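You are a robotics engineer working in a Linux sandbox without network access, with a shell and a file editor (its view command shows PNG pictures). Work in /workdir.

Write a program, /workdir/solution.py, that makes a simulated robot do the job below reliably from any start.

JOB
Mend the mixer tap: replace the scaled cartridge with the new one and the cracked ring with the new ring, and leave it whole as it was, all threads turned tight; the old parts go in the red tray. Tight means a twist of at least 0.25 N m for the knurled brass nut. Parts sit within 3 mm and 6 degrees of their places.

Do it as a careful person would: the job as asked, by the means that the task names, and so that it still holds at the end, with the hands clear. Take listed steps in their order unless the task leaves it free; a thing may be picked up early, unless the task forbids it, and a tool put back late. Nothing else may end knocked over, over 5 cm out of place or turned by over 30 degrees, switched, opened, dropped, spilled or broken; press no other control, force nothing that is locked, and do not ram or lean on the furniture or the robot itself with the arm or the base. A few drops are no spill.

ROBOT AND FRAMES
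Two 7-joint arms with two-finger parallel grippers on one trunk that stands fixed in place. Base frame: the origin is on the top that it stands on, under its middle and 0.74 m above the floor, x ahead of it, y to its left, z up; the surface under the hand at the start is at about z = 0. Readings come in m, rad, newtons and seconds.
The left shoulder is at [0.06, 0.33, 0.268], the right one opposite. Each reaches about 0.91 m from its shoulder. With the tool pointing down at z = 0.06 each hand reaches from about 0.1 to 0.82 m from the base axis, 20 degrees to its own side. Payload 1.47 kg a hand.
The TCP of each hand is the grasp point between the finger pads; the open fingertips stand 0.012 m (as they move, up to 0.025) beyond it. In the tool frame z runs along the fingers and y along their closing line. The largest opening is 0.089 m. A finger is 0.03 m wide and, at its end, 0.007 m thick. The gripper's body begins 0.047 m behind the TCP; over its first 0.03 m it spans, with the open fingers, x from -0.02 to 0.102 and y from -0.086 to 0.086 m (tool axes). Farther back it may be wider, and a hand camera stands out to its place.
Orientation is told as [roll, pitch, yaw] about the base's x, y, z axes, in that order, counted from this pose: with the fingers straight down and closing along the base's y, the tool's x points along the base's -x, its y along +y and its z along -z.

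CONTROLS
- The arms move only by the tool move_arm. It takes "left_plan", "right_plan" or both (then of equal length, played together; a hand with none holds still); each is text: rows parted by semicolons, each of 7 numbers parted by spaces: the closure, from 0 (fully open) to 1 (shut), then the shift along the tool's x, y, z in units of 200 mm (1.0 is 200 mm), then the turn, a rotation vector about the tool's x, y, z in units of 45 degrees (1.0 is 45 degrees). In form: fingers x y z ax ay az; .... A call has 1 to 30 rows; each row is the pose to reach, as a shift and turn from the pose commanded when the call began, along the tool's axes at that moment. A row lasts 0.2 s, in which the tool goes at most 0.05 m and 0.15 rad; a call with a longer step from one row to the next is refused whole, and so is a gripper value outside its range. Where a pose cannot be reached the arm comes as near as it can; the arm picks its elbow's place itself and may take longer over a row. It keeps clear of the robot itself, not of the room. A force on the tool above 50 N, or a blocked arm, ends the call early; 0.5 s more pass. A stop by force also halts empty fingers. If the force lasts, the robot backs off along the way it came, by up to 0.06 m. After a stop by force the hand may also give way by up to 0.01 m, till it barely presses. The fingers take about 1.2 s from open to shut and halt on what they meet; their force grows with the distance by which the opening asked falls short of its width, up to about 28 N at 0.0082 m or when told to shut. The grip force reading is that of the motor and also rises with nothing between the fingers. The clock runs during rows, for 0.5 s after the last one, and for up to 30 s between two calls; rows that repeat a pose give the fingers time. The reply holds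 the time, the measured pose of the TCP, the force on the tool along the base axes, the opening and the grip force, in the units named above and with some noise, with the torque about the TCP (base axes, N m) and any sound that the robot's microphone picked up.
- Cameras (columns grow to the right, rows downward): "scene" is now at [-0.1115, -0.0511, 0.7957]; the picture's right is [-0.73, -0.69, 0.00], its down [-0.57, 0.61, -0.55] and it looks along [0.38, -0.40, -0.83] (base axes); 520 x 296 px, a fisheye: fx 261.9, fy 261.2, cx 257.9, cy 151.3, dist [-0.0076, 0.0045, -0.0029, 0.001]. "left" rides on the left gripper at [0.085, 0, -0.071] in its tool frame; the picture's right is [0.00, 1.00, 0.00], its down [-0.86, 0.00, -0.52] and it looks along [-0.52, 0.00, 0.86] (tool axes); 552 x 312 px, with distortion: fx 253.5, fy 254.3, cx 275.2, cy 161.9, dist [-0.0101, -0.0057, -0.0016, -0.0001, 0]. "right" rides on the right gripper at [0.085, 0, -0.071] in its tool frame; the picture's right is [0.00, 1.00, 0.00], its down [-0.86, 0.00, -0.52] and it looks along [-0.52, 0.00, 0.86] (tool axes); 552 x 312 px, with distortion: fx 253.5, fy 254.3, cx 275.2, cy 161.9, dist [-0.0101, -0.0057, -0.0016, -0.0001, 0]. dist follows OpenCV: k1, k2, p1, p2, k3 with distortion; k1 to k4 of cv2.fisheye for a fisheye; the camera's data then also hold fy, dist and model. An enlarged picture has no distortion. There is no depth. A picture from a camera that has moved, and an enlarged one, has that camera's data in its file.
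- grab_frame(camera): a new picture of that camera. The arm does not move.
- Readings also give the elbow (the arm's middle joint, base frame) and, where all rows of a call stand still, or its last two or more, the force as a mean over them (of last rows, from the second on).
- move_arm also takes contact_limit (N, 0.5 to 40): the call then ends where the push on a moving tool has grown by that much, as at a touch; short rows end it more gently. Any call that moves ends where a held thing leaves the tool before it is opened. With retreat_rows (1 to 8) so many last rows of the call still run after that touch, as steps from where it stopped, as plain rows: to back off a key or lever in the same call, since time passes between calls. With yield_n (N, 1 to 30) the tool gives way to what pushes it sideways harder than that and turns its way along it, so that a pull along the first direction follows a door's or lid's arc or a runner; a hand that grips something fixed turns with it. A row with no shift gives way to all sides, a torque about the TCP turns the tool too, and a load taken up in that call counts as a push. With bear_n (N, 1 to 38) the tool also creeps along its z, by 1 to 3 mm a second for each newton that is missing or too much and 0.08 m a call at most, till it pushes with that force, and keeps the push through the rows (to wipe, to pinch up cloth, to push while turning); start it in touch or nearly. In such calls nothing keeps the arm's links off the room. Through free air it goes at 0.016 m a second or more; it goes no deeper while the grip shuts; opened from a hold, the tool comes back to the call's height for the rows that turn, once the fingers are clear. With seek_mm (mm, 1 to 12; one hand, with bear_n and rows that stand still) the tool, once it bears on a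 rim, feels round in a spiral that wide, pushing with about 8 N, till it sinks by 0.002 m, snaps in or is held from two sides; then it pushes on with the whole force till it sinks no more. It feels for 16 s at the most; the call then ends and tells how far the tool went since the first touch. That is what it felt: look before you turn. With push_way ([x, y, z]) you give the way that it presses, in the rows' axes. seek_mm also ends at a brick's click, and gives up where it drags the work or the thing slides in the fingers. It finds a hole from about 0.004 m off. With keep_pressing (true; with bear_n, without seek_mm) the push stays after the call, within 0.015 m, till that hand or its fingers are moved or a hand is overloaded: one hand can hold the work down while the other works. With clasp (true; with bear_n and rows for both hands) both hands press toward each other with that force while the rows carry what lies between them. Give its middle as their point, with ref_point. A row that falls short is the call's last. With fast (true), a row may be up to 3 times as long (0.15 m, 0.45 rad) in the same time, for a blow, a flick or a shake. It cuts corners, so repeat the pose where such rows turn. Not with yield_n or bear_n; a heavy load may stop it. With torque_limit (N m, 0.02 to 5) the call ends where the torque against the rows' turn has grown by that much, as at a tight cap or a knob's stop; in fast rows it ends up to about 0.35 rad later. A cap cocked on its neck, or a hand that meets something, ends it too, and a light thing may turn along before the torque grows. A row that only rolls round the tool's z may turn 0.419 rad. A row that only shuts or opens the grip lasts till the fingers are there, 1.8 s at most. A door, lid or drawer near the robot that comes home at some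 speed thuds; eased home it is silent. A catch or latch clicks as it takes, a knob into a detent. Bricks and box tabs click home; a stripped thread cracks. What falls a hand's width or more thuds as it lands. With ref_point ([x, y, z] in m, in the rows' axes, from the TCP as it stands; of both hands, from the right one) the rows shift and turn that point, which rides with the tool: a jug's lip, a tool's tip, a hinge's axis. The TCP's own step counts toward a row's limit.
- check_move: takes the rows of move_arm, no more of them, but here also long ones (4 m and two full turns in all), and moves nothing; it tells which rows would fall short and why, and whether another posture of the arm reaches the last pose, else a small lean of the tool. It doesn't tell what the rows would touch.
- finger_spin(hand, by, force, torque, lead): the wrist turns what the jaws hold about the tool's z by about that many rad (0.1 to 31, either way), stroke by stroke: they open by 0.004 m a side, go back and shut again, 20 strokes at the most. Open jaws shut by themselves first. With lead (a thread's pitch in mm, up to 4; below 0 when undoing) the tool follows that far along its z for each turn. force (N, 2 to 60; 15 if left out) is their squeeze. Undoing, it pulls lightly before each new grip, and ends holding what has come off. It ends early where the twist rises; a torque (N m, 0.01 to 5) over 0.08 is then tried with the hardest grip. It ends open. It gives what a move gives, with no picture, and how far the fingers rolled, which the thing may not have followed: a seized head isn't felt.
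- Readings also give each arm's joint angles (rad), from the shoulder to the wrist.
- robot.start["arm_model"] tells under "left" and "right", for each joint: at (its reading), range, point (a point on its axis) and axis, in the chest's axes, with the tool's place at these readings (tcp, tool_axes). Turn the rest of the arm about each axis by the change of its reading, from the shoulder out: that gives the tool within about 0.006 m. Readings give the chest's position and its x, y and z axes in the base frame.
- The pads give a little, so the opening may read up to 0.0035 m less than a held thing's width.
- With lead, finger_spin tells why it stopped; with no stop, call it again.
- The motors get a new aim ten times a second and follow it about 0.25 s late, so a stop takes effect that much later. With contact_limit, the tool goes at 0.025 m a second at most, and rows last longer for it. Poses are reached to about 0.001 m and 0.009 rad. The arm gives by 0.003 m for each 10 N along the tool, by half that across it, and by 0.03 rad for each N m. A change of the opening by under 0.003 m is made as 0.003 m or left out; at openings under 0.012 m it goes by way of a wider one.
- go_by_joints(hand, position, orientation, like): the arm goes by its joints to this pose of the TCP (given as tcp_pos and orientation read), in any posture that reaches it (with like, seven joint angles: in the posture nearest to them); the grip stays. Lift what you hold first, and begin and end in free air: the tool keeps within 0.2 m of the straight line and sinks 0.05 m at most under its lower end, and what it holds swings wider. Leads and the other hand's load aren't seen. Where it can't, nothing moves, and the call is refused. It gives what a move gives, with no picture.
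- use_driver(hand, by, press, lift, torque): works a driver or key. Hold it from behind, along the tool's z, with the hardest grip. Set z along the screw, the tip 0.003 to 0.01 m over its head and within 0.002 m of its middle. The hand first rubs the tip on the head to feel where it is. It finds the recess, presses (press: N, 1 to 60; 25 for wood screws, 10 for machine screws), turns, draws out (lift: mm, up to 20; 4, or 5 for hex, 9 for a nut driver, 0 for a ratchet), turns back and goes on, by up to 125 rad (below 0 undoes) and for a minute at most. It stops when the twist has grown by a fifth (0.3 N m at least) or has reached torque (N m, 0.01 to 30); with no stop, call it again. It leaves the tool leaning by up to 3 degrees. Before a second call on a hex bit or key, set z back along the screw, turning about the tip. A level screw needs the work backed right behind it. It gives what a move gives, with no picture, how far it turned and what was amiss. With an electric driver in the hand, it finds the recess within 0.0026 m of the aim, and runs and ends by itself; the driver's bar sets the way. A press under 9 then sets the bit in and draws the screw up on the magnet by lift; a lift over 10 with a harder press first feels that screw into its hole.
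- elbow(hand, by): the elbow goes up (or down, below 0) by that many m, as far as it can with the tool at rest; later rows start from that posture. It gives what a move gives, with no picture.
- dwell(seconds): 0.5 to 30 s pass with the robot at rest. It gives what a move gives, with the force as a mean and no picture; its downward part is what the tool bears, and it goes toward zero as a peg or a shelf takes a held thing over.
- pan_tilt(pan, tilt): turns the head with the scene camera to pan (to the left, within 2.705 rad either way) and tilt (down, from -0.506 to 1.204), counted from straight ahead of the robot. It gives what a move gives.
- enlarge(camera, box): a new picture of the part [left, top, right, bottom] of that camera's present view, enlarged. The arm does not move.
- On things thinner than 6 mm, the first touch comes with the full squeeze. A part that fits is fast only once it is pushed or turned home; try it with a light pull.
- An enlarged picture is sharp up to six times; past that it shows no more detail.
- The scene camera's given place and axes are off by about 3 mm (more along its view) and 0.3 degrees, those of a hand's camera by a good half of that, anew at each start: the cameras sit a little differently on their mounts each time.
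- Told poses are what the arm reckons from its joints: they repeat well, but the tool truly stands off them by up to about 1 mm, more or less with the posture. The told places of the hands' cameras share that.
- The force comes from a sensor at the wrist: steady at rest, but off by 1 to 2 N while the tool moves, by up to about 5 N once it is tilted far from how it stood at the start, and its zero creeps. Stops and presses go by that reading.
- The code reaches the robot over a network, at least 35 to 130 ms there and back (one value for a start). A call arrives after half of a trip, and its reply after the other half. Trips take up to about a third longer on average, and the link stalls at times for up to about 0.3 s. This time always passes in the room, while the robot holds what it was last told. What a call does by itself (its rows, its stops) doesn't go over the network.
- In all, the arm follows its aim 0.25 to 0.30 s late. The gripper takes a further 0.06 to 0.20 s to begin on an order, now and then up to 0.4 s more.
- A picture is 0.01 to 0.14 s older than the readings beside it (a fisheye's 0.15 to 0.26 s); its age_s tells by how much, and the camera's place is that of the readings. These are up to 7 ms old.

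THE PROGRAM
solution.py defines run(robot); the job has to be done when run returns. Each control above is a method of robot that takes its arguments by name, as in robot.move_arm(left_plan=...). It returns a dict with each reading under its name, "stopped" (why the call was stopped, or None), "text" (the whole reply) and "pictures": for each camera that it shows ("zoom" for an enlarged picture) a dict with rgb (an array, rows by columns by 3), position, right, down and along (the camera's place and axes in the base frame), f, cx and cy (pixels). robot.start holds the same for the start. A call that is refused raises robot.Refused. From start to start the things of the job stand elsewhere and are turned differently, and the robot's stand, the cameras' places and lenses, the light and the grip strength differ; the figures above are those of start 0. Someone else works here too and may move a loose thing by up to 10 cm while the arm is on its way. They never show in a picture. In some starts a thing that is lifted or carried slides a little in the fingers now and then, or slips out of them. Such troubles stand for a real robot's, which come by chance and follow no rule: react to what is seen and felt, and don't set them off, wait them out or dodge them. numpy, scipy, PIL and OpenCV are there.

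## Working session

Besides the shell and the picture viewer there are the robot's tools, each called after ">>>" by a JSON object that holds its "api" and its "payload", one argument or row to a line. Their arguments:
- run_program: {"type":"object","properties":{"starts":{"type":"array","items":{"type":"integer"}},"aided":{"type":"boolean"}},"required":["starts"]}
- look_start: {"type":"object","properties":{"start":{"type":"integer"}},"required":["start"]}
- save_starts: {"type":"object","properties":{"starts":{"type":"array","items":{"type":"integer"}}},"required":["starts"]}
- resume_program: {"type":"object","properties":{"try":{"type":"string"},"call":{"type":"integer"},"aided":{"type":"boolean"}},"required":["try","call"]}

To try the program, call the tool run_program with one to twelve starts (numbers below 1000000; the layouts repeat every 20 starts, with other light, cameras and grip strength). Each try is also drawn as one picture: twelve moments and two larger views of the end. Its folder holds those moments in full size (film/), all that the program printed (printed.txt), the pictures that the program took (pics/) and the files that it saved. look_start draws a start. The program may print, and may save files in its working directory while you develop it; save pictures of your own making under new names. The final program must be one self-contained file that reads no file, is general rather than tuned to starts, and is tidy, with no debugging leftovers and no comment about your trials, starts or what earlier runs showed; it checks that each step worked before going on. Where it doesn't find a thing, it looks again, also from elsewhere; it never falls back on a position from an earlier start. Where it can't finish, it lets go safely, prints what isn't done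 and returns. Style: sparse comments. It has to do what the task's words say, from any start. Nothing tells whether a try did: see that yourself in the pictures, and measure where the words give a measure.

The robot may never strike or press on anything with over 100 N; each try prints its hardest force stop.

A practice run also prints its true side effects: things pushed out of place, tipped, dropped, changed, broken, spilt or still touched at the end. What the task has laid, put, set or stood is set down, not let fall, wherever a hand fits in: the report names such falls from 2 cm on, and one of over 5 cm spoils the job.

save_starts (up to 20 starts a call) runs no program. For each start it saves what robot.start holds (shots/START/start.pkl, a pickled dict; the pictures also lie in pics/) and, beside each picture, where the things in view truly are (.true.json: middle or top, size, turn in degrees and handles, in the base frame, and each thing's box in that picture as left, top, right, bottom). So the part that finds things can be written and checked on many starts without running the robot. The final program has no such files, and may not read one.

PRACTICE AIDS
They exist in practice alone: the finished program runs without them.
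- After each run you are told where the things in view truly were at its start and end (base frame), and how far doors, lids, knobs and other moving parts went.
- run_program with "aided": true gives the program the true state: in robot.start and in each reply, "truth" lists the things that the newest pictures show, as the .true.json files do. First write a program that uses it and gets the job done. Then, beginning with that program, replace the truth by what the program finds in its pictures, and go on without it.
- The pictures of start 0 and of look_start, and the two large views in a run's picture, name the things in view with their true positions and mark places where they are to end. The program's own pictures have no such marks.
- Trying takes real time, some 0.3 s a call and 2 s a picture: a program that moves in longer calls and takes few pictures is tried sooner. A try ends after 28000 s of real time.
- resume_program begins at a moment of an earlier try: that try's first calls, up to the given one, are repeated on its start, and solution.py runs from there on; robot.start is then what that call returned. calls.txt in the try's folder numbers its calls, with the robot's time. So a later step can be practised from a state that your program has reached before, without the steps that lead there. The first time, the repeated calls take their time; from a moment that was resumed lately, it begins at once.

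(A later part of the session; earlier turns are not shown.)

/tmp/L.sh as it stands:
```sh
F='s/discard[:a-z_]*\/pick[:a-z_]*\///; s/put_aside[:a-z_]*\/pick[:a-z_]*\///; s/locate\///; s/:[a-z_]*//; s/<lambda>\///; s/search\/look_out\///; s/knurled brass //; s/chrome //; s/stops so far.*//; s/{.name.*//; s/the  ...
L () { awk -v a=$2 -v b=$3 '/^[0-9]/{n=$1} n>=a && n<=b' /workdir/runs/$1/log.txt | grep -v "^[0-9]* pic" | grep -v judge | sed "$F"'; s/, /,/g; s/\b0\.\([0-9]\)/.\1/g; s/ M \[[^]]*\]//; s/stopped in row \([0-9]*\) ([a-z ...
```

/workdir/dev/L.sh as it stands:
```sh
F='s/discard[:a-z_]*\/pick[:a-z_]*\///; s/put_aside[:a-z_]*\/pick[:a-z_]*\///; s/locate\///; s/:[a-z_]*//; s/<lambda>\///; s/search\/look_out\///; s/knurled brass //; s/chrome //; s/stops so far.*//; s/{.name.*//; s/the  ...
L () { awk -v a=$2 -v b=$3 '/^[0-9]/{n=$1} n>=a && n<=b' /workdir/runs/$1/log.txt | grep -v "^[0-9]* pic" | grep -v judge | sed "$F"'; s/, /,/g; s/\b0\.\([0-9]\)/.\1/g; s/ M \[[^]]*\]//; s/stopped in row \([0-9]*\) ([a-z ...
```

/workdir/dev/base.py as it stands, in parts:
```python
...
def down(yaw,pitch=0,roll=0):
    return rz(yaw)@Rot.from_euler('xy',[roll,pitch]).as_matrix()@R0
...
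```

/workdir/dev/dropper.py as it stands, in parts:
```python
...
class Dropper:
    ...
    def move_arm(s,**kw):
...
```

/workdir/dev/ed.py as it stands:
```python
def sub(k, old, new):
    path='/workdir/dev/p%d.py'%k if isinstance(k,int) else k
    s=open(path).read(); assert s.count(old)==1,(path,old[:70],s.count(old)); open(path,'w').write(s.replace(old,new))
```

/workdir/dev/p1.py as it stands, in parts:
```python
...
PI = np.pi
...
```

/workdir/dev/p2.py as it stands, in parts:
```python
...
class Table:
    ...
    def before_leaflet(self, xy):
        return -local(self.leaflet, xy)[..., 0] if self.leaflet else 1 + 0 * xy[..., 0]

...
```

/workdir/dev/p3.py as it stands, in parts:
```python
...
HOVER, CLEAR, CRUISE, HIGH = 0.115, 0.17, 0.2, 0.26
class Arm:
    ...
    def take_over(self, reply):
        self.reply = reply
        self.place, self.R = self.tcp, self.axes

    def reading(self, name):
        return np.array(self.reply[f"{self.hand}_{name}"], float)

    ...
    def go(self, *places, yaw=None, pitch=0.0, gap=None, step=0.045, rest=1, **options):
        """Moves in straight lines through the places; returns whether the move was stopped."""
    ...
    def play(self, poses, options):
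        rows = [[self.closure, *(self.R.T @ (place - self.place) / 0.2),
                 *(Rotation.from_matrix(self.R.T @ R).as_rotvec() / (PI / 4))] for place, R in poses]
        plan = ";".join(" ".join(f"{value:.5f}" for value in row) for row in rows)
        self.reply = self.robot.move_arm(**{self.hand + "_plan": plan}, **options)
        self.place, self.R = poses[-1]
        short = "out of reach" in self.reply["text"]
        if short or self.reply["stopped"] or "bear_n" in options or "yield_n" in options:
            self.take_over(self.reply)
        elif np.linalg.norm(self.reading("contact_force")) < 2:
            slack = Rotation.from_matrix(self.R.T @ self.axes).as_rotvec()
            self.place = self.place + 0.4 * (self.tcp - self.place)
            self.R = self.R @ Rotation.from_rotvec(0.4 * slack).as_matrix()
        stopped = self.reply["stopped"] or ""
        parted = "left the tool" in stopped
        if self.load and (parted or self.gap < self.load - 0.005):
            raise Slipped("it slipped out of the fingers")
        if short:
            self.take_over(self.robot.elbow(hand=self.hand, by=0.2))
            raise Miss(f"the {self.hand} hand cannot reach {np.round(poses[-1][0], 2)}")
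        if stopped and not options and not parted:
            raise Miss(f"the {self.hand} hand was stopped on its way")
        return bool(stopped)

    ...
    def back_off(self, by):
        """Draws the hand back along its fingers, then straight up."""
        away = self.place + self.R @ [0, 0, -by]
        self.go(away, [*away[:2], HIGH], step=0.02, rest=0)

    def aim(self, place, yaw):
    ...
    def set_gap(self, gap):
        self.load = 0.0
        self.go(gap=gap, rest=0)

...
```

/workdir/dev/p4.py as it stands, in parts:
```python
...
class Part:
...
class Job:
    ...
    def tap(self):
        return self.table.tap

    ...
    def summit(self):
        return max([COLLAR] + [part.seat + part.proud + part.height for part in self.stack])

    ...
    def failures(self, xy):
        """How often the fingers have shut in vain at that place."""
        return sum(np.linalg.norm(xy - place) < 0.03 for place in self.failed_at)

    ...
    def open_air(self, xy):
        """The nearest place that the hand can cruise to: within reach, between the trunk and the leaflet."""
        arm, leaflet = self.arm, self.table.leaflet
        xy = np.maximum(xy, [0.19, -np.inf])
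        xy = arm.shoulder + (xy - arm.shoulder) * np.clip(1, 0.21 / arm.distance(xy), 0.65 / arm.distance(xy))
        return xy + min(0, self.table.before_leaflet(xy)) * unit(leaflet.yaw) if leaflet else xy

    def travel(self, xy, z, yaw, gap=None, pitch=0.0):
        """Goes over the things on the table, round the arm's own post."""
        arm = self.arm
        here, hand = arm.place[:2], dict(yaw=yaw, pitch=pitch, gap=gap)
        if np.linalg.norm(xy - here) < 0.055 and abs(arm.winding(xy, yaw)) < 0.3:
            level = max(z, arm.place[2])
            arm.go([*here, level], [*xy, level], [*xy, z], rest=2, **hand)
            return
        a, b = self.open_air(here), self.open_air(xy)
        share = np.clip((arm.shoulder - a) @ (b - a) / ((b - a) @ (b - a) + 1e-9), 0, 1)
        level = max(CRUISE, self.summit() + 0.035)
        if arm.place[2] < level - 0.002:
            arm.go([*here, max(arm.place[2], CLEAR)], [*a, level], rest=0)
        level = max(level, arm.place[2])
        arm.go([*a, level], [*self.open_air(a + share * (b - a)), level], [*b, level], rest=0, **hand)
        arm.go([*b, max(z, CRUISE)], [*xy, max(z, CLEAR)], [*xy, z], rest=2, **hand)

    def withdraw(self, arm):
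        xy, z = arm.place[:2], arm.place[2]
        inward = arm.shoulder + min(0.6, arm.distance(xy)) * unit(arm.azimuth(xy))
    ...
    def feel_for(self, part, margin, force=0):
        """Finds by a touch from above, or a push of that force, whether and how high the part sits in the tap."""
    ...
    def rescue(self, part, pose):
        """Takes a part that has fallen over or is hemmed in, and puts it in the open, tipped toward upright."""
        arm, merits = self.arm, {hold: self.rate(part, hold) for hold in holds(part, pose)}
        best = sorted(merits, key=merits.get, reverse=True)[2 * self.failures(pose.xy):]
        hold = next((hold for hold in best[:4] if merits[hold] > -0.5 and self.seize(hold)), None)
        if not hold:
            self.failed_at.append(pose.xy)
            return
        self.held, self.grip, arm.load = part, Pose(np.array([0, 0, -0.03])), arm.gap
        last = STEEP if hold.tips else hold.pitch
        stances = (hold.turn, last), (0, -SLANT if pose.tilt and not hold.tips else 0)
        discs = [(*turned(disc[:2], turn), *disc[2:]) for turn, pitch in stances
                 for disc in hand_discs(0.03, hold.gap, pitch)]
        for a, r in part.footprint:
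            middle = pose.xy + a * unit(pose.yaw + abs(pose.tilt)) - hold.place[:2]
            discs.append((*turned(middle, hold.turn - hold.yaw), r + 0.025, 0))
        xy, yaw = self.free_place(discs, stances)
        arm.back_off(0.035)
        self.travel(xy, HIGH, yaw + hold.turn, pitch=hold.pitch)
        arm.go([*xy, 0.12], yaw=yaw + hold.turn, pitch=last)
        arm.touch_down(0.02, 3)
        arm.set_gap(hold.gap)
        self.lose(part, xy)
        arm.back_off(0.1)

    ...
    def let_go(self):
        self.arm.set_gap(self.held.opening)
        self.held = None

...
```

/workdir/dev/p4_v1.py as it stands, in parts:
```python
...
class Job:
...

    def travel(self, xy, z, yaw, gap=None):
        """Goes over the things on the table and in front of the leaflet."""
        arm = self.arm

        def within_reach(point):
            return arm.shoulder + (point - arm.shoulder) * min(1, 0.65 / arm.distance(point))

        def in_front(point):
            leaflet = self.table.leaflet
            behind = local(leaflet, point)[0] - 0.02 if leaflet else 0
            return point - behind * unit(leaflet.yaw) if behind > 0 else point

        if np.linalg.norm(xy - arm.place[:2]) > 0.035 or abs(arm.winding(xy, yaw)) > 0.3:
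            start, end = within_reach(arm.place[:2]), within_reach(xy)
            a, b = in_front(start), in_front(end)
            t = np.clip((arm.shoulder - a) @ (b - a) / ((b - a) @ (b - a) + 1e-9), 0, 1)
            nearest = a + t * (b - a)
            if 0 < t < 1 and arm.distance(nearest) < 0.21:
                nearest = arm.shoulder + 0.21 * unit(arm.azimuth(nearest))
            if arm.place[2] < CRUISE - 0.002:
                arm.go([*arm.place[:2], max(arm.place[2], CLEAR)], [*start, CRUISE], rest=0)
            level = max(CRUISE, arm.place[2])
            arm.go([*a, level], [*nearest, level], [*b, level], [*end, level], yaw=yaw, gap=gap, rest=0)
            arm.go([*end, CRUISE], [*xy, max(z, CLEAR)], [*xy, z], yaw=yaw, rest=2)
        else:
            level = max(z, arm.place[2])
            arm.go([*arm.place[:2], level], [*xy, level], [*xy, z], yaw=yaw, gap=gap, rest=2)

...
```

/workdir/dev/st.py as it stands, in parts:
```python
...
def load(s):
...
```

View /workdir/runs/032_start13/film.png

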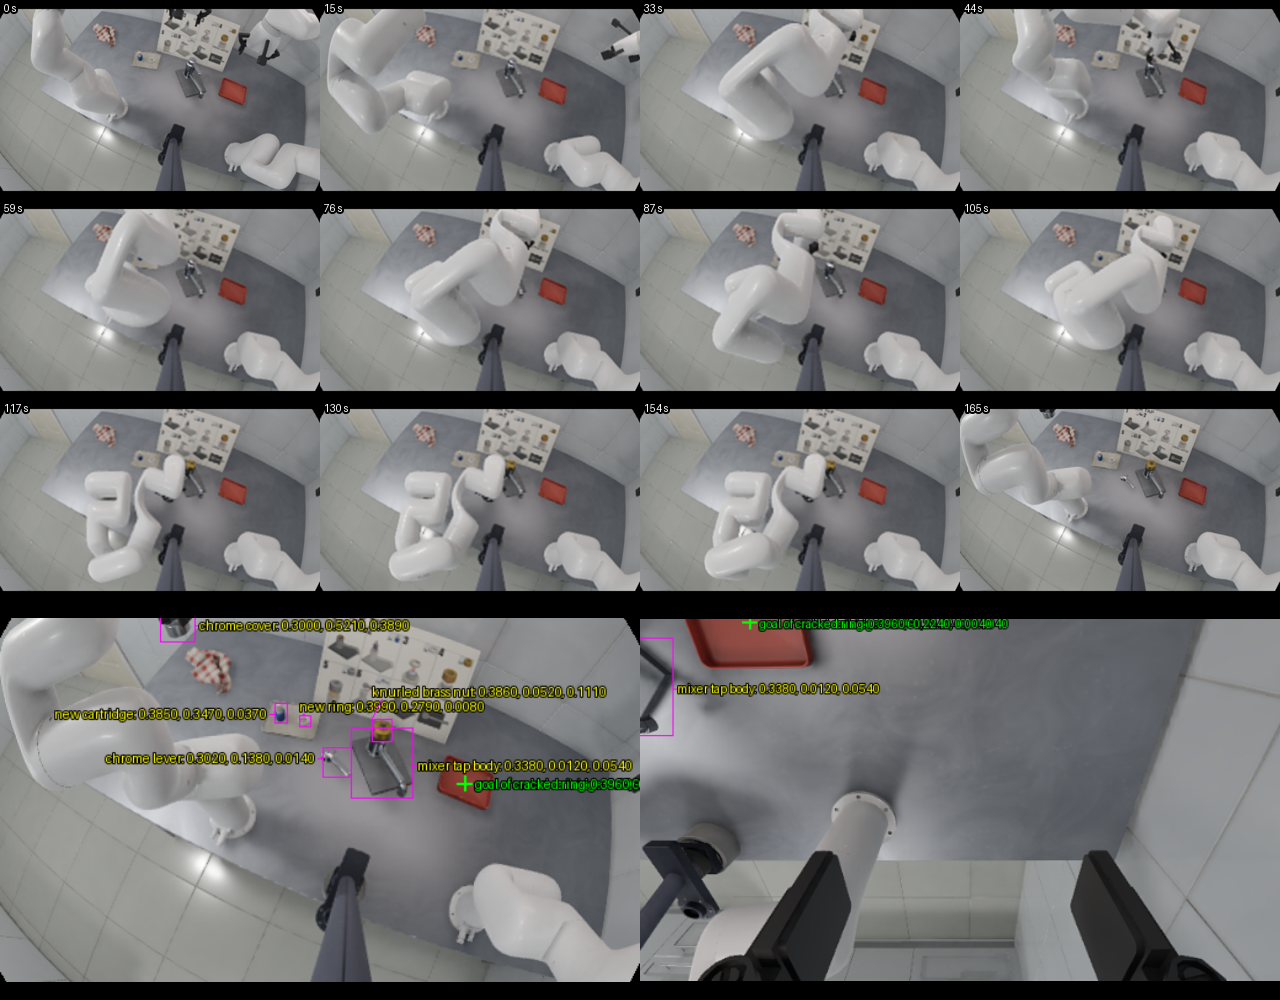

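```bash
cd /workdir && python3 - <<'E'
import pickle,numpy as np
D=pickle.load(open('runs/032_start13/data.pkl','rb'))
for d in D[::3]+D[-3:]:
    r=d['read']
    if 'left_tcp_pos' in r: print(d['n'],r['left_tcp_pos'],r['left_orientation'][2],r['left_joint angles'],r['left_elbow'])
s=pickle.load(open('shots/0/start.pkl','rb'))
m=s['arm_model']['left']
print(m)
E
```

```text
0 [0.3721, 0.122, 0.3965] 0.002 [0.691, -0.321, -0.082, 1.881, -0.026, 1.583, -2.527] [0.03, 0.361, 0.5629]
5 [0.4198, 0.2201, 0.4297] -3.141 [-0.089, -0.771, 0.314, 2.281, 0.127, 1.065, 0.169] [-0.106, 0.2988, 0.5128]
8 [0.4198, 0.2201, 0.4297] -3.141 [-0.089, -0.771, 0.314, 2.281, 0.127, 1.065, 0.169] [-0.106, 0.2988, 0.5128]
14 [0.2401, 0.1394, 0.43] -3.141 [0.093, -1.197, 0.468, 2.323, 0.23, 1.445, 0.426] [-0.1971, 0.3302, 0.4188]
23 [0.388, 0.0471, 0.2004] -2.497 [-0.819, -0.607, 1.344, 2.183, 0.641, 1.194, 0.857] [-0.0101, 0.18, 0.5149]
32 [0.3886, 0.0463, 0.1999] -0.11 [-0.134, -0.129, 0.824, 2.22, 0.108, 1.011, -2.625] [0.0631, 0.2921, 0.563]
38 [0.3917, 0.3165, 0.2352] 3.095 [-0.899, -0.709, 0.773, 2.45, 0.499, 1.274, -0.463] [-0.0118, 0.18, 0.5151]
45 [0.3918, 0.3164, 0.2348] 3.098 [-0.925, -0.716, 0.794, 2.442, 0.511, 1.288, -0.471] [-0.0088, 0.176, 0.5129]
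48 [0.3918, 0.3164, 0.2348] 3.098 [-0.925, -0.716, 0.794, 2.442, 0.511, 1.288, -0.471] [-0.0088, 0.176, 0.5129]
57 [0.3868, 0.0517, 0.2005] -2.459 [-0.951, -0.981, 1.297, 2.157, 0.934, 1.45, 0.67] [-0.036, 0.109, 0.443]
72 [0.3195, 0.1684, 0.1148] -2.096 [-0.73, -1.141, 1.227, 2.672, 1.079, 1.34, 0.768] [-0.1, 0.1202, 0.4059]
87 [0.2117, 0.0968, 0.0601] -2.622 [-0.255, -1.241, 1.395, 2.796, 1.295, 1.319, 0.614] [-0.1921, 0.2113, 0.372]
105 [0.2121, 0.0959, 0.0597] -2.62 [-0.314, -1.539, 1.414, 2.777, 1.41, 1.597, 0.565] [-0.202, 0.1901, 0.285]
123 [0.2118, 0.0956, 0.0599] -2.611 [-0.307, -1.473, 1.41, 2.784, 1.395, 1.539, 0.576] [-0.2021, 0.193, 0.305]
117 [0.212, 0.095, 0.06] -2.62 [-0.3, -1.484, 1.412, 2.784, 1.395, 1.539, 0.574] [-0.2031, 0.1949, 0.3021]
123 [0.2118, 0.0956, 0.0599] -2.611 [-0.307, -1.473, 1.41, 2.784, 1.395, 1.539, 0.576] [-0.2021, 0.193, 0.305]
129 [0.212, 0.0959, 0.0599] -2.62 [-0.302, -1.471, 1.412, 2.78, 1.384, 1.534, 0.576] [-0.2022, 0.1941, 0.3051]
{'at': [0.61366, 0.02042, 0.18937, 1.53449, -0.00384, 1.58616, -2.33804], 'range': [[-3.05433, 3.05433], [-2.02458, 2.05949], [-3.05433, 3.05433], [-0.05236, 3.15905], [-3.05433, 3.05433], [-1.65806, 3.10669], [-3.05433, 3.05433]], 'point': [[0.06, 0.33, 0.0], [0.06, 0.33, 0.0], [0.0649, 0.3265, 0.293], [0.1014, 0.2888, 0.2919], [0.3386, 0.0436, 0.3749], [0.3386, 0.0436, 0.3749], [0.3915, -0.0112, 0.278]], 'axis': [[0.0, 0.0, -1.0], [0.5758, 0.8176, 0.0], [-0.0167, 0.0118, -0.9998], [0.7193, 0.6946, -0.0039], [-0.6946, 0.7192, -0.0161], [0.7193, 0.6947, 0.0], [-0.0006, 0.0006, 1.0]], 'slides': [False, False, False, False, False, False, False], 'tcp': [0.3915, -0.0113, 0.1282], 'tool_axes': [[-1.0, -0.0007, -0.0005], [-0.0007, 1.0, -0.0006], [0.0006, -0.0006, -1.0]]}
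```

```bash
cd /workdir && grep -h " elbow " runs/032_*/log.txt | cut -c1-420 | head -5; sed -n 84,92p runs/032_start13/calls.txt | cut -c1-200
cat > solution.py <<'E'
import numpy as np
def run(robot):
    def show(tag,r):
        print(tag,r['t'],r['left_tcp_pos'],r['left_orientation'],r['left_joint angles'],r['left_elbow'],[l for l in r['text'].split('\n') if not l.startswith(('left_','right_','t:','chest','head'))])
    show('start',robot.start)
    r=robot.check_move(left_plan='1 0 0 0.85 0 0 0');print({k:v for k,v in r.items()})
    show('elbow',robot.elbow(hand='left',by=0.2))
    show('elbow',robot.elbow(hand='left',by=0.2))
    r=robot.check_move(left_plan='1 0 0 0.85 0 0 0');print({k:v for k,v in r.items()})
    show('down',robot.move_arm(left_plan=';'.join('1 0 0 %f 0 0 0'%(0.1*k) for k in range(1,9))))
    show('elbow',robot.elbow(hand='left',by=0.2))
    show('up',robot.move_arm(left_plan=';'.join('1 0 0 %f 0 0 0'%(-0.1*k) for k in range(1,9))))
    show('elbow',robot.elbow(hand='left',by=0.2))
E
. dev/L.sh; L 032_start13 83 90
```

```text
122 200.2 locate/search/look_out:new_cartridge/travel r elbow {'by': 0.2} [0.3455, 0.0437, 0.2341] [-0.001, 0.007, -2.869] F [-0.1, 0.1, -0.2] M [-0.01, -0.01, 0.01] g 0.0888 0 right hand out of reach, approached as far as the arm can: row 1
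124 201.9 locate/search/look_out:new_cartridge/travel r elbow {'by': 0.2} [0.3455, 0.0437, 0.234] [-0.001, 0.007, -2.878] F [0.1, 0.0, -0.1] M [-0.01, 0.02, 0.01] g 0.0888 0 right hand out of reach, approached as far as the arm can: row 1
168 276.6 locate/rescue:new_cartridge/travel r elbow {'by': 0.2} [0.3401, -0.0459, 0.2606] [-0.009, -0.002, 3.123] F [-0.1, -0.2, -0.6] M [0.03, -0.02, 0.0] g 0.0296 28 right hand out of reach, approached as far as the arm can: row 1
373 592.8 locate/search/look_out:lever/travel r elbow {'by': 0.2} [0.3313, -0.0615, 0.1997] [-0.004, 0.007, 2.939] F [-0.2, 0.0, -0.4] M [0.0, -0.03, -0.01] g 0.0888 0 right hand out of reach, approached as far as the arm can: row 1
375 594.4 locate/search/look_out:lever/travel r elbow {'by': 0.2} [0.3313, -0.0615, 0.1997] [-0.004, 0.007, 2.939] F [-0.2, -0.1, -0.3] M [0.02, -0.03, -0.01] g 0.0888 0 right hand out of reach, approached as far as the arm can: row 1
84 110.5 s move_arm
85 112.8 s move_arm
86 115.0 s move_arm
87 115.1 s enlarge
88 117.3 s move_arm
89 118.2 s elbow
90 119.0 s move_arm
91 119.8 s move_arm
92 121.1 s move_arm
83 109.2 pull_off l [.3859,.0511,.1333] [.002,.0,-2.178] F [-.6,.1,-.4] g .0531 27 heard: pop
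 TRUTH cover [.386,.051,.12] -140.0 0 [.102,.138]
84 110.5 put_aside/park/set_down/travel l [.3856,.0509,.2007] [.002,.0,-2.18] F [.2,.1,-.1] g .0525 26
 TRUTH cover [.386,.051,.183] -136.0 0 [.165,.201]
85 112.8 put_aside/park/set_down/travel l [.2121,.097,.2007] [.002,-.002,-2.623] F [.1,.1,-.5] g .0525 26
 TRUTH cover [.213,.097,.183] -162.0 0 [.165,.201]
86 115.0 put_aside/park/set_down/travel l [.2117,.0968,.0601] [.0,-.002,-2.622] F [.0,.0,-.5] g .0525 26
 TRUTH cover [.212,.097,.042] -162.0 0 [.024,.06]
 fit cover_outline (211.1 96.5 28.5 y-165.4 s0.00) -> (215.4 99.3 28.5 y-165.4 s0.16)
 fit cover_outline (211.1 96.5 22.5 y-165.4 s0.00) -> (211.7 97.1 25.0 y-165.4 s0.37)
88 117.3 put_aside/park/set_down l cl [.2118,.0964,.0523] [.0,-.004,-2.623] F [.0,.0,-.3] g .0525 26 left hand out of reach,approached as far as the a
 TRUTH cover [.212,.097,.034] -162.0 0 [.016,.052]
89 118.2 put_aside/park/set_down l elbow {'by': .2} [.2117,.0963,.0524] [.0,-.002,-2.623] F [.0,-.1,-.4] g .0525 26 left hand out of reach,approached 
 RAISE Miss the left hand cannot reach [.21 .1 .02] put_aside/park/set_down
90 119.0 pull_off l [.2117,.0964,.0543] [.0,-.004,-2.623] F [.1,.0,-.5] g .0525 26
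 TRUTH cover [.212,.097,.036] -162.0 0 [.018,.054]
```

>>> {"api": "resume_program", "payload": {
  "try": "032_start13",
  "call": 85
}}

```text
start 13: the program ran to its end; ended at 122 s after 8 calls; force stops 0; side effects: mixer cover is still touched; picture: runs/033_start13/film.png
truly, at the start (base frame, m): mixer tap body middle [0.339, 0.012, 0.054], turned -140.0 degrees; new cartridge middle [0.385, 0.347, 0.037], turned -79.0 degrees; new ring middle [0.399, 0.279, 0.008], turned -79.0 degrees; chrome cover middle [0.386, 0.051, 0.113], turned -140.0 degrees; chrome lever middle [0.359, 0.029, 0.147], turned -140.0 degrees; scrap tray top [0.396, -0.224, 0.004], turned -90.0 degrees; red tray middle [0.396, -0.224, 0.013], turned -90.0 degrees; leaflet middle [0.588, 0.079, 0.133], turned -87.0 degrees; parts tray middle [0.393, 0.313, 0.006], turned -79.0 degrees
truly, at the end (base frame, m): mixer tap body middle [0.338, 0.012, 0.054], turned -140.0 degrees; new cartridge middle [0.385, 0.347, 0.037], turned -79.0 degrees; new ring middle [0.399, 0.279, 0.008], turned -79.0 degrees; knurled brass nut middle [0.386, 0.052, 0.111], turned -140.0 degrees; chrome cover middle [0.213, 0.097, 0.175], turned -162.0 degrees; chrome lever middle [0.302, 0.138, 0.014], turned -121.0 degrees; scrap tray top [0.396, -0.224, 0.004], turned -90.0 degrees; parts tray middle [0.393, 0.313, 0.006], turned -79.0 degrees; leaflet middle [0.588, 0.079, 0.133], turned -87.0 degrees; red tray middle [0.396, -0.224, 0.013], turned -90.0 degrees
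start 112.8 [0.2123, 0.0969, 0.2008] [0.002, -0.002, -2.623] [-0.264, -1.271, 0.923, 2.611, 0.869, 1.607, 0.67] [-0.1899, 0.2191, 0.3849] ["left joints allow a turn about the tool's z of: [5.76, -2.094]"]
{'stopped': None, 'text': 'every row is in reach', 'every row is in reach': '', 'pictures': {}}
elbow 114.7 [0.2121, 0.0972, 0.2] [-0.002, -0.002, -2.622] [0.78, -0.672, 0.192, 2.695, 0.134, 1.115, 1.391] [-0.048, 0.423, 0.5299] ['left hand out of reach, approached as far as the arm can: row 1']
elbow 115.6 [0.2121, 0.0969, 0.2005] [-0.002, -0.002, -2.623] [0.777, -0.672, 0.194, 2.693, 0.136, 1.115, 1.388] [-0.048, 0.4219, 0.5291] ['left hand out of reach, approached as far as the arm can: row 1']
{'stopped': None, 'text': 'every row is in reach', 'every row is in reach': '', 'pictures': {}}
down 117.9 [0.2116, 0.0963, 0.0396] [-0.002, -0.002, -2.623] [0.737, -0.22, 0.298, 2.922, 0.155, 0.436, 1.407] [0.0391, 0.3291, 0.5649] ["left joints allow a turn about the tool's z of: [5.411, -2.094]"]
elbow 118.8 [0.2116, 0.0965, 0.0406] [-0.002, -0.002, -2.623] [0.737, -0.223, 0.298, 2.922, 0.155, 0.44, 1.405] [0.038, 0.329, 0.5651] ['left hand out of reach, approached as far as the arm can: row 1']
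up 121.0 [0.212, 0.0968, 0.2001] [-0.002, -0.002, -2.622] [0.771, -0.672, 0.201, 2.695, 0.14, 1.115, 1.386] [-0.049, 0.4209, 0.5291] ["left joints allow a turn about the tool's z of: [5.76, -2.618]"]
elbow 122.0 [0.212, 0.0965, 0.2] [-0.002, -0.002, -2.623] [0.771, -0.67, 0.201, 2.695, 0.14, 1.114, 1.386] [-0.049, 0.4209, 0.5291] ['left hand out of reach, approached as far as the arm can: row 1']
```

```bash
cd /workdir && cat > dev/jq.py <<'E'
import pickle,sys,numpy as np
run,h,a,b=sys.argv[1],sys.argv[2],int(sys.argv[3]),int(sys.argv[4])
D=pickle.load(open('/workdir/runs/%s/data.pkl'%run,'rb'));last=None
for d in D:
    r=d['read']
    if a<=d['n']<=b and h+'_tcp_pos' in r and r[h+'_tcp_pos']!=last:
        last=r[h+'_tcp_pos'];print(d['n'],r[h+'_tcp_pos'],r[h+'_orientation'][1:],r[h+'_joint angles'],r[h+'_elbow'])
E
python3 dev/jq.py 032_start0 right 0 200 | sed 's/, /,/g' ; . dev/L.sh; L 032_start0 105 126 250 | grep -v TRUTH
```

```text
0 [0.3377,-0.5024,0.4275] [0.0,0.0] [-1.054,-0.485,0.335,1.89,0.155,1.71,2.409] [0.029,-0.241,0.55]
5 [0.3377,-0.5024,0.4298] [0.0,0.0] [-1.054,-0.483,0.335,1.881,0.155,1.717,2.409] [0.0292,-0.2408,0.5511]
9 [0.4205,-0.3604,0.43] [0.55,3.142] [-0.047,-0.791,-0.044,2.325,0.016,1.059,-0.089] [-0.111,-0.3241,0.511]
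12 [0.4204,-0.3605,0.43] [0.548,3.14] [-0.047,-0.791,-0.042,2.325,0.016,1.059,-0.089] [-0.111,-0.3241,0.511]
14 [0.2389,-0.22,0.4302] [0.543,-3.14] [0.059,-1.326,0.281,2.419,0.162,1.494,0.237] [-0.2119,-0.3321,0.3882]
19 [0.2445,-0.3127,0.2348] [0.0,0.698] [-0.848,-1.381,0.555,2.751,0.552,1.716,1.801] [-0.104,-0.1021,0.367]
22 [0.2449,-0.3123,0.1998] [0.0,1.995] [-0.443,-1.225,0.417,2.883,0.394,1.463,0.806] [-0.165,-0.1989,0.4121]
25 [0.2445,-0.3119,0.2351] [0.002,-2.99] [-0.105,-1.129,0.138,2.8,0.127,1.466,-0.211] [-0.1811,-0.2971,0.44]
28 [0.2443,-0.3127,0.2001] [0.0,-1.684] [0.265,-1.136,-0.141,2.902,-0.129,1.374,-1.227] [-0.1729,-0.4012,0.439]
31 [0.2438,-0.3122,0.1999] [0.0,-0.487] [0.583,-1.213,-0.38,2.889,-0.356,1.447,-2.166] [-0.1441,-0.4879,0.4162]
34 [0.2527,-0.0803,0.235] [0.0,-2.227] [0.478,-0.583,0.372,2.513,0.222,1.189,-0.206] [-0.056,-0.369,0.539]
40 [0.2412,-0.1127,0.1997] [0.0,-0.86] [0.791,-0.641,0.077,2.684,0.052,1.098,-1.452] [-0.037,-0.4218,0.534]
43 [0.2517,-0.0801,0.2354] [0.002,-2.227] [0.482,-0.586,0.372,2.515,0.218,1.189,-0.201] [-0.056,-0.3689,0.5392]
49 [0.2648,-0.0453,0.1995] [-0.003,-0.789] [0.759,-0.379,0.178,2.496,0.073,1.019,-1.466] [0.0099,-0.3652,0.559]
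52 [0.313,-0.0947,0.1998] [-0.003,-0.789] [0.686,-0.394,0.061,2.512,0.024,1.019,-1.623] [0.0081,-0.3678,0.5591]
55 [0.2639,-0.0451,0.1197] [0.001,2.808] [0.269,-0.291,0.691,2.615,0.26,0.771,1.084] [0.0082,-0.3098,0.56]
58 [0.2635,-0.0454,0.0752] [0.003,2.791] [0.223,-0.145,0.75,2.663,0.171,0.592,1.175] [0.0481,-0.296,0.5641]
65 [0.2641,-0.1151,0.2355] [-0.003,-2.332] [0.557,-0.628,0.216,2.562,0.133,1.204,-0.124] [-0.0571,-0.39,0.5349]
70 [0.264,-0.115,0.2354] [-0.003,-2.332] [0.559,-0.628,0.216,2.562,0.133,1.203,-0.124] [-0.0571,-0.39,0.5349]
76 [0.2636,-0.115,0.2349] [-0.002,2.386] [0.197,-0.714,0.508,2.555,0.344,1.253,1.239] [-0.0988,-0.336,0.5191]
87 [0.3452,0.0542,0.1996] [0.0,-2.382] [0.351,0.07,0.593,2.056,-0.045,1.028,0.208] [0.11,-0.28,0.5569]
103 [0.3462,0.0452,0.2352] [0.002,-2.222] [-1.574,-0.867,1.834,1.347,-2.311,-1.518,2.559] [0.1108,-0.098,0.447]
109 [0.3452,0.0598,0.1996] [0.001,-0.803] [-1.684,-0.766,2.178,1.332,-2.517,-1.354,1.304] [0.1279,-0.111,0.4579]
111 [0.349,0.0052,0.2002] [0.001,-0.805] [-1.644,-0.614,2.149,1.569,-2.606,-1.251,1.222] [0.1181,-0.141,0.4909]
114 [0.2555,-0.0921,0.2] [0.0,-0.859] [-0.761,-0.25,1.463,2.14,-2.854,-1.049,1.408] [0.0481,-0.2461,0.5529]
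117 [0.3463,0.0459,0.2355] [-0.002,-2.222] [-1.562,-0.927,1.751,1.347,-2.236,-1.567,2.517] [0.109,-0.0899,0.4372]
127 [0.3459,0.0451,0.2345] [0.004,-0.651] [-1.635,-0.759,2.037,1.33,-2.47,-1.442,1.091] [0.121,-0.1149,0.4649]
133 [0.3455,0.0588,0.2001] [-0.002,-2.031] [-1.557,-0.965,1.801,1.368,-2.215,-1.499,2.342] [0.108,-0.0819,0.425]
136 [0.3496,0.0021,0.1997] [0.0,-2.032] [-1.485,-0.871,1.73,1.625,-2.267,-1.417,2.178] [0.092,-0.097,0.4501]
139 [0.3885,0.0627,0.115] [0.0,0.263] [-1.881,-0.897,2.375,1.264,-2.522,-1.216,0.211] [0.172,-0.1011,0.421]
142 [0.3886,0.0622,0.0714] [-0.002,0.389] [-1.89,-0.942,2.405,1.311,-2.492,-1.127,0.059] [0.1749,-0.094,0.409]
149 [0.3179,-0.087,0.2351] [-0.004,-2.386] [-1.248,-0.798,1.395,1.962,-2.347,-1.426,2.307] [0.0449,-0.121,0.479]
154 [0.3179,-0.087,0.235] [-0.004,-2.386] [-1.248,-0.799,1.395,1.962,-2.347,-1.426,2.307] [0.0449,-0.121,0.479]
160 [0.3107,-0.2397,0.1999] [0.004,-1.396] [-0.948,-0.36,1.051,2.297,-2.78,-1.059,1.286] [0.0509,-0.2399,0.5512]
173 [0.2966,-0.2278,0.1001] [-0.002,-2.098] [-1.278,-0.401,1.447,2.485,-2.571,-0.792,1.834] [0.0788,-0.211,0.54]
177 [0.2965,-0.2282,0.1154] [-0.002,-2.1] [-1.201,-0.41,1.361,2.47,-2.595,-0.84,1.855] [0.069,-0.212,0.5411]
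186 [0.2433,-0.3102,0.2007] [0.002,2.966] [-1.159,-0.771,0.759,2.594,-2.601,-1.215,2.55] [0.022,-0.153,0.5051]
188 [0.2443,-0.3109,0.2007] [0.002,2.957] [-1.166,-0.77,0.763,2.592,-2.601,-1.213,2.555] [0.0239,-0.1531,0.5051]
190 [0.2698,-0.3369,0.2497] [0.003,2.618] [-1.401,-0.768,0.794,2.414,-2.604,-1.354,2.768] [0.067,-0.149,0.5039]
193 [0.2441,-0.3098,0.2014] [0.002,-2.122] [-0.67,-0.531,0.524,2.548,-2.85,-1.08,1.773] [-0.0092,-0.2419,0.5437]
107 176.3 confirm/travel r [.3453,.059,.2354] [-.002,.004,-.801] F [.2,.1,.1] g .0888 0
108 177.5 confirm/travel r [.3452,.0598,.1996] [.002,.001,-.803] F [-.1,.2,-.4] g .0888 0
110 178.9 orient/travel r [.349,.0052,.2002] [.002,.001,-.805] F [.1,.2,-.4] g .0888 0
 fit shoulder_outline (388.3 62.2 .0 y0.0 s0.30) -> (388.6 62.3 .0 y0.0 s0.36)
112 180.4 confirm/travel r [.2555,-.0921,.2001] [.004,.003,-.859] F [.3,-.1,-.3] g .0888 0
113 181.6 confirm/travel r [.2555,-.0921,.2] [.0,.0,-.859] F [.0,.1,-.3] g .0888 0
115 184.4 travel r [.3459,.0454,.1989] [.0,-.005,-2.224] F [.1,.0,-.2] g .0888 0
116 185.6 travel r [.3463,.0459,.2355] [-.002,-.002,-2.222] F [.1,.0,-.2] g .0888 0
121 199.4 travel r [.3454,.0438,.2339] [.0,.007,-2.869] F [-.2,.1,-.1] g .0888 0 right hand out of reach,approached as far as the arm can: row 6 (row 6: joint 6,7 at its end (1 is at the shoulder); short by .002 m and .14 rad)
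122 200.2 travel r elbow {'by': .2} [.3455,.0437,.2341] [-.001,.007,-2.869] F [-.1,.1,-.2] g .0888 0 right hand out of reach,approached as far as the arm can: row 1
 RAISE Miss the right hand cannot reach [.35 .05 .24] travel
123 201.0 travel r [.3455,.0437,.2341] [-.001,.007,-2.878] F [.1,-.1,-.2] g .0888 0 right hand out of reach,approached as far as the arm can: row 1 (row 1: joint 6,7 at its end (1 is at the shoulder); short by .001 m and .122 rad)
124 201.9 travel r elbow {'by': .2} [.3455,.0437,.234] [-.001,.007,-2.878] F [.1,.0,-.1] g .0888 0 right hand out of reach,approached as far as the arm can: row 1
 RAISE Miss the right hand cannot reach [.35 .05 .23] travel
125 206.0 travel r [.3465,.0457,.2335] [.002,.004,-.651] F [.1,-.1,.0] g .0888 0
126 207.2 travel r [.3459,.0451,.2345] [.003,.004,-.651] F [.1,.2,-.3] g .0888 0
```

```bash
cd /workdir && cat > solution.py <<'E'
import numpy as np
from scipy.spatial.transform import Rotation
def run(robot):
    h='right'
    def show(tag,r):
        print(tag,r['t'],r[h+'_tcp_pos'],r[h+'_orientation'],r[h+'_joint angles'],r[h+'_elbow'],[l for l in r['text'].split('\n') if not l.startswith(('left_','right_','t:','chest','head'))]);return r
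    r=show('start',robot.start)
    R=Rotation.from_euler('xyz',r[h+'_orientation']).as_matrix()@np.diag([-1,1,-1])
    d=R.T@(np.array([0.32,-0.3,0.4])-r[h+'_tcp_pos'])/0.2
    r=show('go',robot.move_arm(right_plan=';'.join('0 %f %f %f 0 0 0'%tuple(d*k/12) for k in range(1,13))))
    for like in ([0,-0.8,0,2.3,0,1.5,0],robot.start[h+'_joint angles']):
        try: show('joints',robot.go_by_joints(hand=h,position=[0.32,-0.3,0.4],orientation=[0,0,3.14],like=like));break
        except robot.Refused as e: print('refused',e)
E
```

```text
(no output)
```

>>> {"api": "resume_program", "payload": {
  "try": "032_start0",
  "call": 116
}}

```text
start 0: the program ran to its end; ended at 193 s after 2 calls; force stops 0; side effects: none; picture: runs/034_start0/film.png
truly, at the start (base frame, m): mixer tap body middle [0.233, -0.371, 0.054], turned -100.0 degrees; new cartridge middle [0.262, -0.045, 0.037], turned -109.0 degrees; new ring middle [0.241, -0.112, 0.008], turned -109.0 degrees; chrome cover middle [0.244, -0.31, 0.113], turned -100.0 degrees; chrome lever middle [0.237, -0.345, 0.147], turned -100.0 degrees; scrap tray top [0.298, -0.698, 0.004], turned -53.0 degrees; leaflet middle [0.468, -0.294, 0.133], turned -86.0 degrees; parts tray middle [0.252, -0.079, 0.006], turned -109.0 degrees
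truly, at the end (base frame, m): mixer tap body middle [0.233, -0.371, 0.054], turned -100.0 degrees; new cartridge middle [0.389, 0.063, 0.033], turned 105.0 degrees; new ring middle [0.241, -0.112, 0.008], turned -109.0 degrees; chrome cover middle [0.244, -0.31, 0.113], turned -100.0 degrees; chrome lever middle [0.237, -0.345, 0.147], turned -100.0 degrees; scrap tray top [0.298, -0.698, 0.004], turned -53.0 degrees; leaflet middle [0.468, -0.294, 0.133], turned -86.0 degrees
start 184.4 [0.3459, 0.0455, 0.199] [0.0, -0.005, -2.223] [-1.534, -0.963, 1.763, 1.438, -2.203, -1.496, 2.48] [0.1021, -0.082, 0.4271] ["right joints allow a turn about the tool's z of: [0.698, -6.109]"]
go 187.6 [0.3199, -0.3005, 0.4004] [-0.002, -0.002, -2.222] [-1.175, -0.394, 0.873, 1.766, -2.843, -1.637, 1.899] [0.066, -0.2391, 0.5509] ["right joints allow a turn about the tool's z of: [1.222, -5.236]"]
joints 193.0 [0.3198, -0.3002, 0.3994] [0.002, 0.002, 3.136] [0.072, -0.688, 0.026, 2.136, 0.014, 1.691, 0.098] [-0.0849, -0.3391, 0.5281] []
```

```bash
cd /workdir && cp dev/p3.py dev/p3_v6.py; cp dev/p4.py dev/p4_v6.py; cat runs/032_start6/printed.txt | cut -c1-400; . dev/L.sh; L 032_start6 108 133 170
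```

```text
new cartridge 60 FAIL cap 86[26]:90/t90 G0,0 113[15]:90/t90 G0,-1T 151[20]:90/t90 G0,0 179[15]:90/t90 G0,-1T 217[20]:90/t90 G0,0 245[15]:90/t90 G0,-1T 283[20]:90/t90 G0,0 ([0.441, -0.551, 0.014], 90)
new ring 309 FAIL get the new ring intap ([0.253, -0.004, 0.008], 180)
lever 465 FAIL cap 483[18]:180/t177 G90,0 516[20]:180/t160 x0,-1T x0,0 x90,0 x90,0h 623[79]:180/t177 G0,-1T 657[16]:180/t177 G90,0 689[20]:180/t177 G90,0 ([0.448, -0.582, 0.011], 177)
finished
real 1469 sim 1399.2 calls 700
110 193.6 confirm/travel r [.3836,-.5538,.2347] [-.002,.002,-2.347] F [.1,-.6,-.1] g .0884 0
111 194.8 confirm/travel r [.3839,-.5542,.2002] [-.002,.002,-2.351] F [.2,-.3,.0] g .0884 0
 FOUND (438.5 -550.8 .0 y61.9 s0.40 t90) 
114 201.5 rescue/<genexpr>/seize/travel r [.3864,-.5822,.1998] [.0,-.002,1.337] F [.2,-.4,-.1] g .0576 0
115 202.5 rescue/<genexpr>/seize/travel r [.3866,-.5858,.1997] [.0,-.004,1.077] F [.2,-.4,.3] g .0576 0
116 204.2 rescue/<genexpr>/seize/travel r [.4212,-.5822,.2605] [-.005,-.002,1.082] F [.2,-.5,.3] g .0576 0
117 206.0 rescue/<genexpr>/seize r [.4217,-.5827,.2605] [.0,-.649,1.08] F [-.2,-1.2,.3] g .0576 0
118 216.6 rescue/<genexpr>/seize r cl [.4401,-.5451,.0294] [.0,-.649,1.082] F [-.4,-1.2,.0] g .0576 0
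119 218.2 rescue/<genexpr>/seize r [.44,-.5452,.0295] [.0,-.649,1.08] F [-.4,-1.2,.3] g .0316 28
 TRUTH new cartridge [.438,-.55,.014] -30.0 90 [-.008,.036]
120 221.3 rescue r [.4308,-.564,.2599] [.002,-.649,1.08] F [-.5,-1.3,-.4] g .0316 28
 TRUTH new cartridge [.428,-.569,.244] -30.0 90 [.223,.266]
121 225.9 rescue/travel r [.3542,-.1271,.2601] [-.002,-.653,2.88] F [.9,.0,1.4] g .0316 28
 TRUTH new cartridge [.359,-.128,.245] 73.0 90 [.223,.266]
122 228.8 rescue/travel r [.3351,.1314,.2593] [.004,-.649,-2.634] F [1.7,-.3,.8] g .0316 27 right hand out of reach,approached as far as the arm can: row 11 (row 11: the 
 TRUTH new cartridge [.339,.134,.244] 117.0 90 [.222,.266]
123 230.0 rescue/travel r elbow {'by': .2} [.3354,.1312,.2594] [.002,-.649,-2.634] F [1.1,-.1,.6] g .0316 28 right hand out of reach,approached as far as the arm can: row
 RAISE Miss the right hand cannot reach [.34 .14 .26] rescue/travel
124 231.1 pull_off r [.3351,.1309,.2613] [.0,-.649,-2.634] F [1.3,.0,.8] g .0316 28
 TRUTH new cartridge [.339,.134,.246] 117.0 90 [.224,.267]
125 232.2 pull_off r [.335,.1306,.2626] [.0,-.649,-2.634] F [1.2,.0,.6] g .0316 28
126 234.9 park/set_down/travel r [.356,.1323,.0985] [.0,-.002,-2.62] F [.2,-.5,.0] g .0316 28
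 TRUTH new cartridge [.367,.139,.089] 162.0 53 [.052,.126]
 fit cartridge_outline (356.0 132.3 68.5 y-150.1 s0.00) -> (352.1 133.8 68.5 y-150.1 s0.07)
 fit cartridge_outline (356.0 132.3 62.5 y-150.1 s0.00) -> (356.6 135.2 72.8 y-150.1 s0.08)
128 239.6 park/set_down r cl [.3563,.132,.0395] [.0,-.002,-2.618] F [.5,-.5,.5] g .0316 28 CONTACT17
 TRUTH new cartridge [.367,.139,.03] 161.0 53 [-.007,.067]
129 241.1 park/set_down/let_go r [.3563,.1319,.0393] [.0,-.004,-2.62] F [.4,-.6,.1] g .0312 0
 TRUTH new cartridge [.375,.144,.014] 120.0 90 [-.008,.036]
130 242.5 park/set_down r [.3561,.1317,.1152] [.0,-.002,-2.62] F [.4,-.4,.0] g .0312 0
 fit cartridge_outline (356.3 132.0 .0 y-150.0 s0.00) -> (360.3 132.1 .0 y-144.0 s0.08)
 RAISE Miss the new cartridge does not stand where it was put park/set_down
132 244.2 travel r [.3362,.1307,.1998] [.0,-.002,-2.62] F [.3,-.5,.1] g .0312 0
133 245.7 travel r [.3362,.1308,.2] [.002,-.002,-2.107] F [.2,-.7,.1] g .0888 0
```

```bash
cd /workdir && python3 - <<'E'
import sys;sys.path.insert(0,'dev')
from ed import sub
sub(3,"""            self.take_over(self.robot.elbow(hand=self.hand, by=0.2))
""","")
sub(3,'''        """Draws the hand back along its fingers, then straight up."""
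        away = self.place + self.R @ [0, 0, -by]
        self.go(away, [*away[:2], HIGH], step=0.02, rest=0)
''','''        """Draws the hand back along its fingers and up, and points it down."""
        away = self.place + self.R @ [0, 0, -by]
        self.go(away, [*away[:2], HIGH], step=0.02, rest=0)
        self.go(self.place, yaw=self.yaw)

    def straighten(self):
        """Raises an elbow that has drifted aside, and turns back a wrist that has flipped over."""
        roll, bend = self.reading("joint angles")[4:6]
        if bend > 0 and abs(roll) > 0.5:
            self.take_over(self.robot.elbow(hand=self.hand, by=0.3))
        elif bend < 0 and not self.load:
            place = [0.32, 0.3 * self.side, 0.38]
            with suppress(Miss):
                self.go(place)
            self.take_over(self.robot.go_by_joints(hand=self.hand, position=place, orientation=[0, 0, PI],
                                                   like=[0, -0.7, 0, 2.2, 0, 1.6, 0]))
''')
sub(4,'''    def travel(self, xy, z, yaw, gap=None, pitch=0.0):
        """Goes over the things on the table, round the arm's own post."""
        arm = self.arm
        here, hand = arm.place[:2], dict(yaw=yaw, pitch=pitch, gap=gap)
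''','''    def travel(self, xy, z, yaw, gap=None):
        """Goes over the things on the table, round the arm's own post."""
        arm = self.arm
        here, hand = arm.place[:2], dict(yaw=yaw, gap=gap)
''')
sub(4,'''        a, b = self.open_air(here), self.open_air(xy)
        share = np.clip((arm.shoulder - a) @ (b - a) / ((b - a) @ (b - a) + 1e-9), 0, 1)
        level = max(CRUISE, self.summit() + 0.035)
        if arm.place[2] < level - 0.002:
            arm.go([*here, max(arm.place[2], CLEAR)], [*a, level], rest=0)
        level = max(level, arm.place[2])
        arm.go([*a, level], [*self.open_air(a + share * (b - a)), level], [*b, level], rest=0, **hand)
''','''        level = max(CRUISE, self.summit() + 0.035)
        if arm.place[2] < level - 0.002:
            arm.go([*here, max(arm.place[2], CLEAR)], [*self.open_air(here), level], rest=0)
        arm.straighten()
        a, b, level = self.open_air(arm.place[:2]), self.open_air(xy), max(level, arm.place[2])
        share = np.clip((arm.shoulder - a) @ (b - a) / ((b - a) @ (b - a) + 1e-9), 0, 1)
        arm.go([*a, level], [*self.open_air(a + share * (b - a)), level], [*b, level], rest=0, **hand)
        arm.straighten()
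''')
sub(4,"self.travel(xy, HIGH, yaw + hold.turn, pitch=hold.pitch)","self.travel(xy, HIGH, yaw + hold.turn)")
sub(4,"self.arm.set_gap(self.held.opening)\n        self.held = None","self.arm.set_gap(max(self.held.opening, self.arm.gap + 0.012))\n        self.held = None")
E
cat dev/st.py
```

```text
import sys,pickle,glob
src=''.join(open('/workdir/dev/p%d.py'%k).read() for k in (1,2,3,4)).replace("        return places[j], yaws[i]","        self.m=merit.max();return places[j], yaws[i]")
exec(src)
def load(s):
    r=sorted(glob.glob('/workdir/runs/02*_start%d/data.pkl'%s)+glob.glob('/workdir/runs/01[79]_start%d/data.pkl'%(s+20)))[-1]
    D=pickle.load(open(r,'rb'));V=[]
    for d in D:
        if d['tag']=='survey' and d['cam']!='zoom':
            q=dict(d['pic']);q['rgb']=cv2.imdecode(q['rgb'],1);V.append(View(q))
    import re
    m=re.search(r'find_dots.*-> \((\S+) (\S+) \S+ y(\S+)',open(r.replace('data.pkl','log.txt')).read());f=(0,np.array([float(m[1]),float(m[2])])/1e3,np.radians(float(m[3])))
    class R: start=pickle.load(open('/workdir/shots/%d/start.pkl'%s,'rb'))
    job=Job(R);job.table=Table(V,Pose(np.r_[f[1][:2],0],f[2]));return job
if __name__=='__main__':
  ims=[]
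  for s in range(20):
    job=load(s);o=[];im=np.dstack([255-np.clip(job.heights()*1500,0,200)-50*job.table.taken]*3).astype(np.uint8).copy()
    px=lambda xy: tuple(int(v) for v in ((xy-CELLS[0,0])/CELL)[::-1])
    for arm in job.arms:
        if arm.distance(job.tap.xy)>0.65: continue
        job.arm=arm
        for pitches,gap in (((-SLANT,0),0.074),((STEEP,0),0.074)):
            discs = [disc for slant in (0, *pitches) for disc in hand_discs(0.03, gap, slant)]
            xy,h=job.free_place(discs + [(0,0,.05,0),(0,.078,.037,0)], [(0,p) for p in pitches])
            o.append('%s %.3f'%(arm.hand[0],job.m+0.03*np.linalg.norm(xy-job.tap.xy)))
            if STEEP in pitches: cv2.arrowedLine(im,px(xy+0.25*unit(h)),px(xy),(255,0,0) if arm.side>0 else (0,0,255),2)
    print(s,*o,end=' | ');ims.append(im[::-1,::-1])
  cv2.imwrite('/workdir/pics/m.png',np.vstack([np.hstack(ims[k:k+4]) for k in range(0,20,4)]))
```

```bash
cd /workdir && python3 - <<'E'
import sys;sys.path.insert(0,'dev')
from ed import sub
sub(4,"table.before_leaflet(places) > -0.08","table.before_leaflet(places) > -0.03")
sub(4,"""    name: str
    outline: Callable
""","""    name: str
    rank: int               # how many parts go into the tap before it
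    outline: Callable
""")
sub(4,'Part("lever", lever_outline','Part("lever", 4, lever_outline')
sub(4,'Part("cover", cover_outline','Part("cover", 3, cover_outline')
sub(4,'Part("nut", nut_outline','Part("nut", 2, nut_outline')
sub(4,'Part(name, ring_outline','Part(name, 1, ring_outline')
sub(4,'Part(name, cartridge_outline','Part(name, 0, cartridge_outline')
sub(4,"""        if np.linalg.norm(part.pose.xy - self.tap.xy) < 0.11 and self.feel_for(part, 0.06):
""","""        by_tap = np.linalg.norm(part.pose.xy - self.tap.xy) < 0.11
        if by_tap and part.rank == len(self.stack) and self.feel_for(part, 0.06):
""")
sub(4,'''        """How often the fingers have shut in vain at that place."""
        return sum(np.linalg.norm(xy - place) < 0.03 for place in self.failed_at)''','''        """How often the hand has failed to take or leave a part there."""
        return sum(np.linalg.norm(xy - place, axis=-1) < 0.03 for place in self.failed_at)''')
sub(4,"""        merit -= 0.03 * np.linalg.norm(places - self.tap.xy, axis=1)
""","""        merit -= 0.03 * (np.linalg.norm(places - self.tap.xy, axis=1) + self.failures(places))
""")
sub(4,"""                    self.arm.set_gap(2 * part.radius + 0.02)
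""","""                    self.arm.set_gap(2 * part.radius + 0.02)
                elif self.held:
                    self.failed_at.append(self.arm.place[:2])
""")
E
python3 dev/st.py
```

```text
0 r 0.007 r 0.020 | 1 l 0.020 l 0.021 r 0.022 r 0.021 | 2 l 0.021 l 0.021 r 0.020 r 0.021 | 3 l 0.008 l 0.021 r 0.019 r 0.019 | 4 l -0.005 l 0.019 r 0.022 r 0.020 | 5 l 0.019 l 0.022 r 0.021 r 0.021 | 6 l 0.011 l 0.019 r 0.022 r 0.020 | 7 l 0.021 l 0.022 r 0.021 r 0.019 | 8 l 0.020 l 0.020 r 0.018 r 0.021 | 9 l 0.020 l 0.020 r 0.020 r 0.021 | 10 r 0.022 r 0.020 | 11 l 0.021 l 0.021 r 0.019 r 0.019 | 12 l 0.019 l 0.021 r 0.021 r 0.021 | 13 l 0.021 l 0.021 r 0.022 r 0.021 | 14 r 0.019 r 0.021 | 15 l 0.015 l 0.020 r 0.021 r 0.021 | 16 l 0.019 l 0.020 r 0.020 r 0.020 | 17 l 0.019 l 0.021 r 0.022 r 0.022 | 18 l 0.022 l 0.017 r 0.019 r 0.021 | 19 l 0.021 l 0.015 r 0.020 r 0.016 | 
```

```bash
cd /workdir && dev/mk dev/dropper.py dev/t7.py
```

```text
(no output)
```

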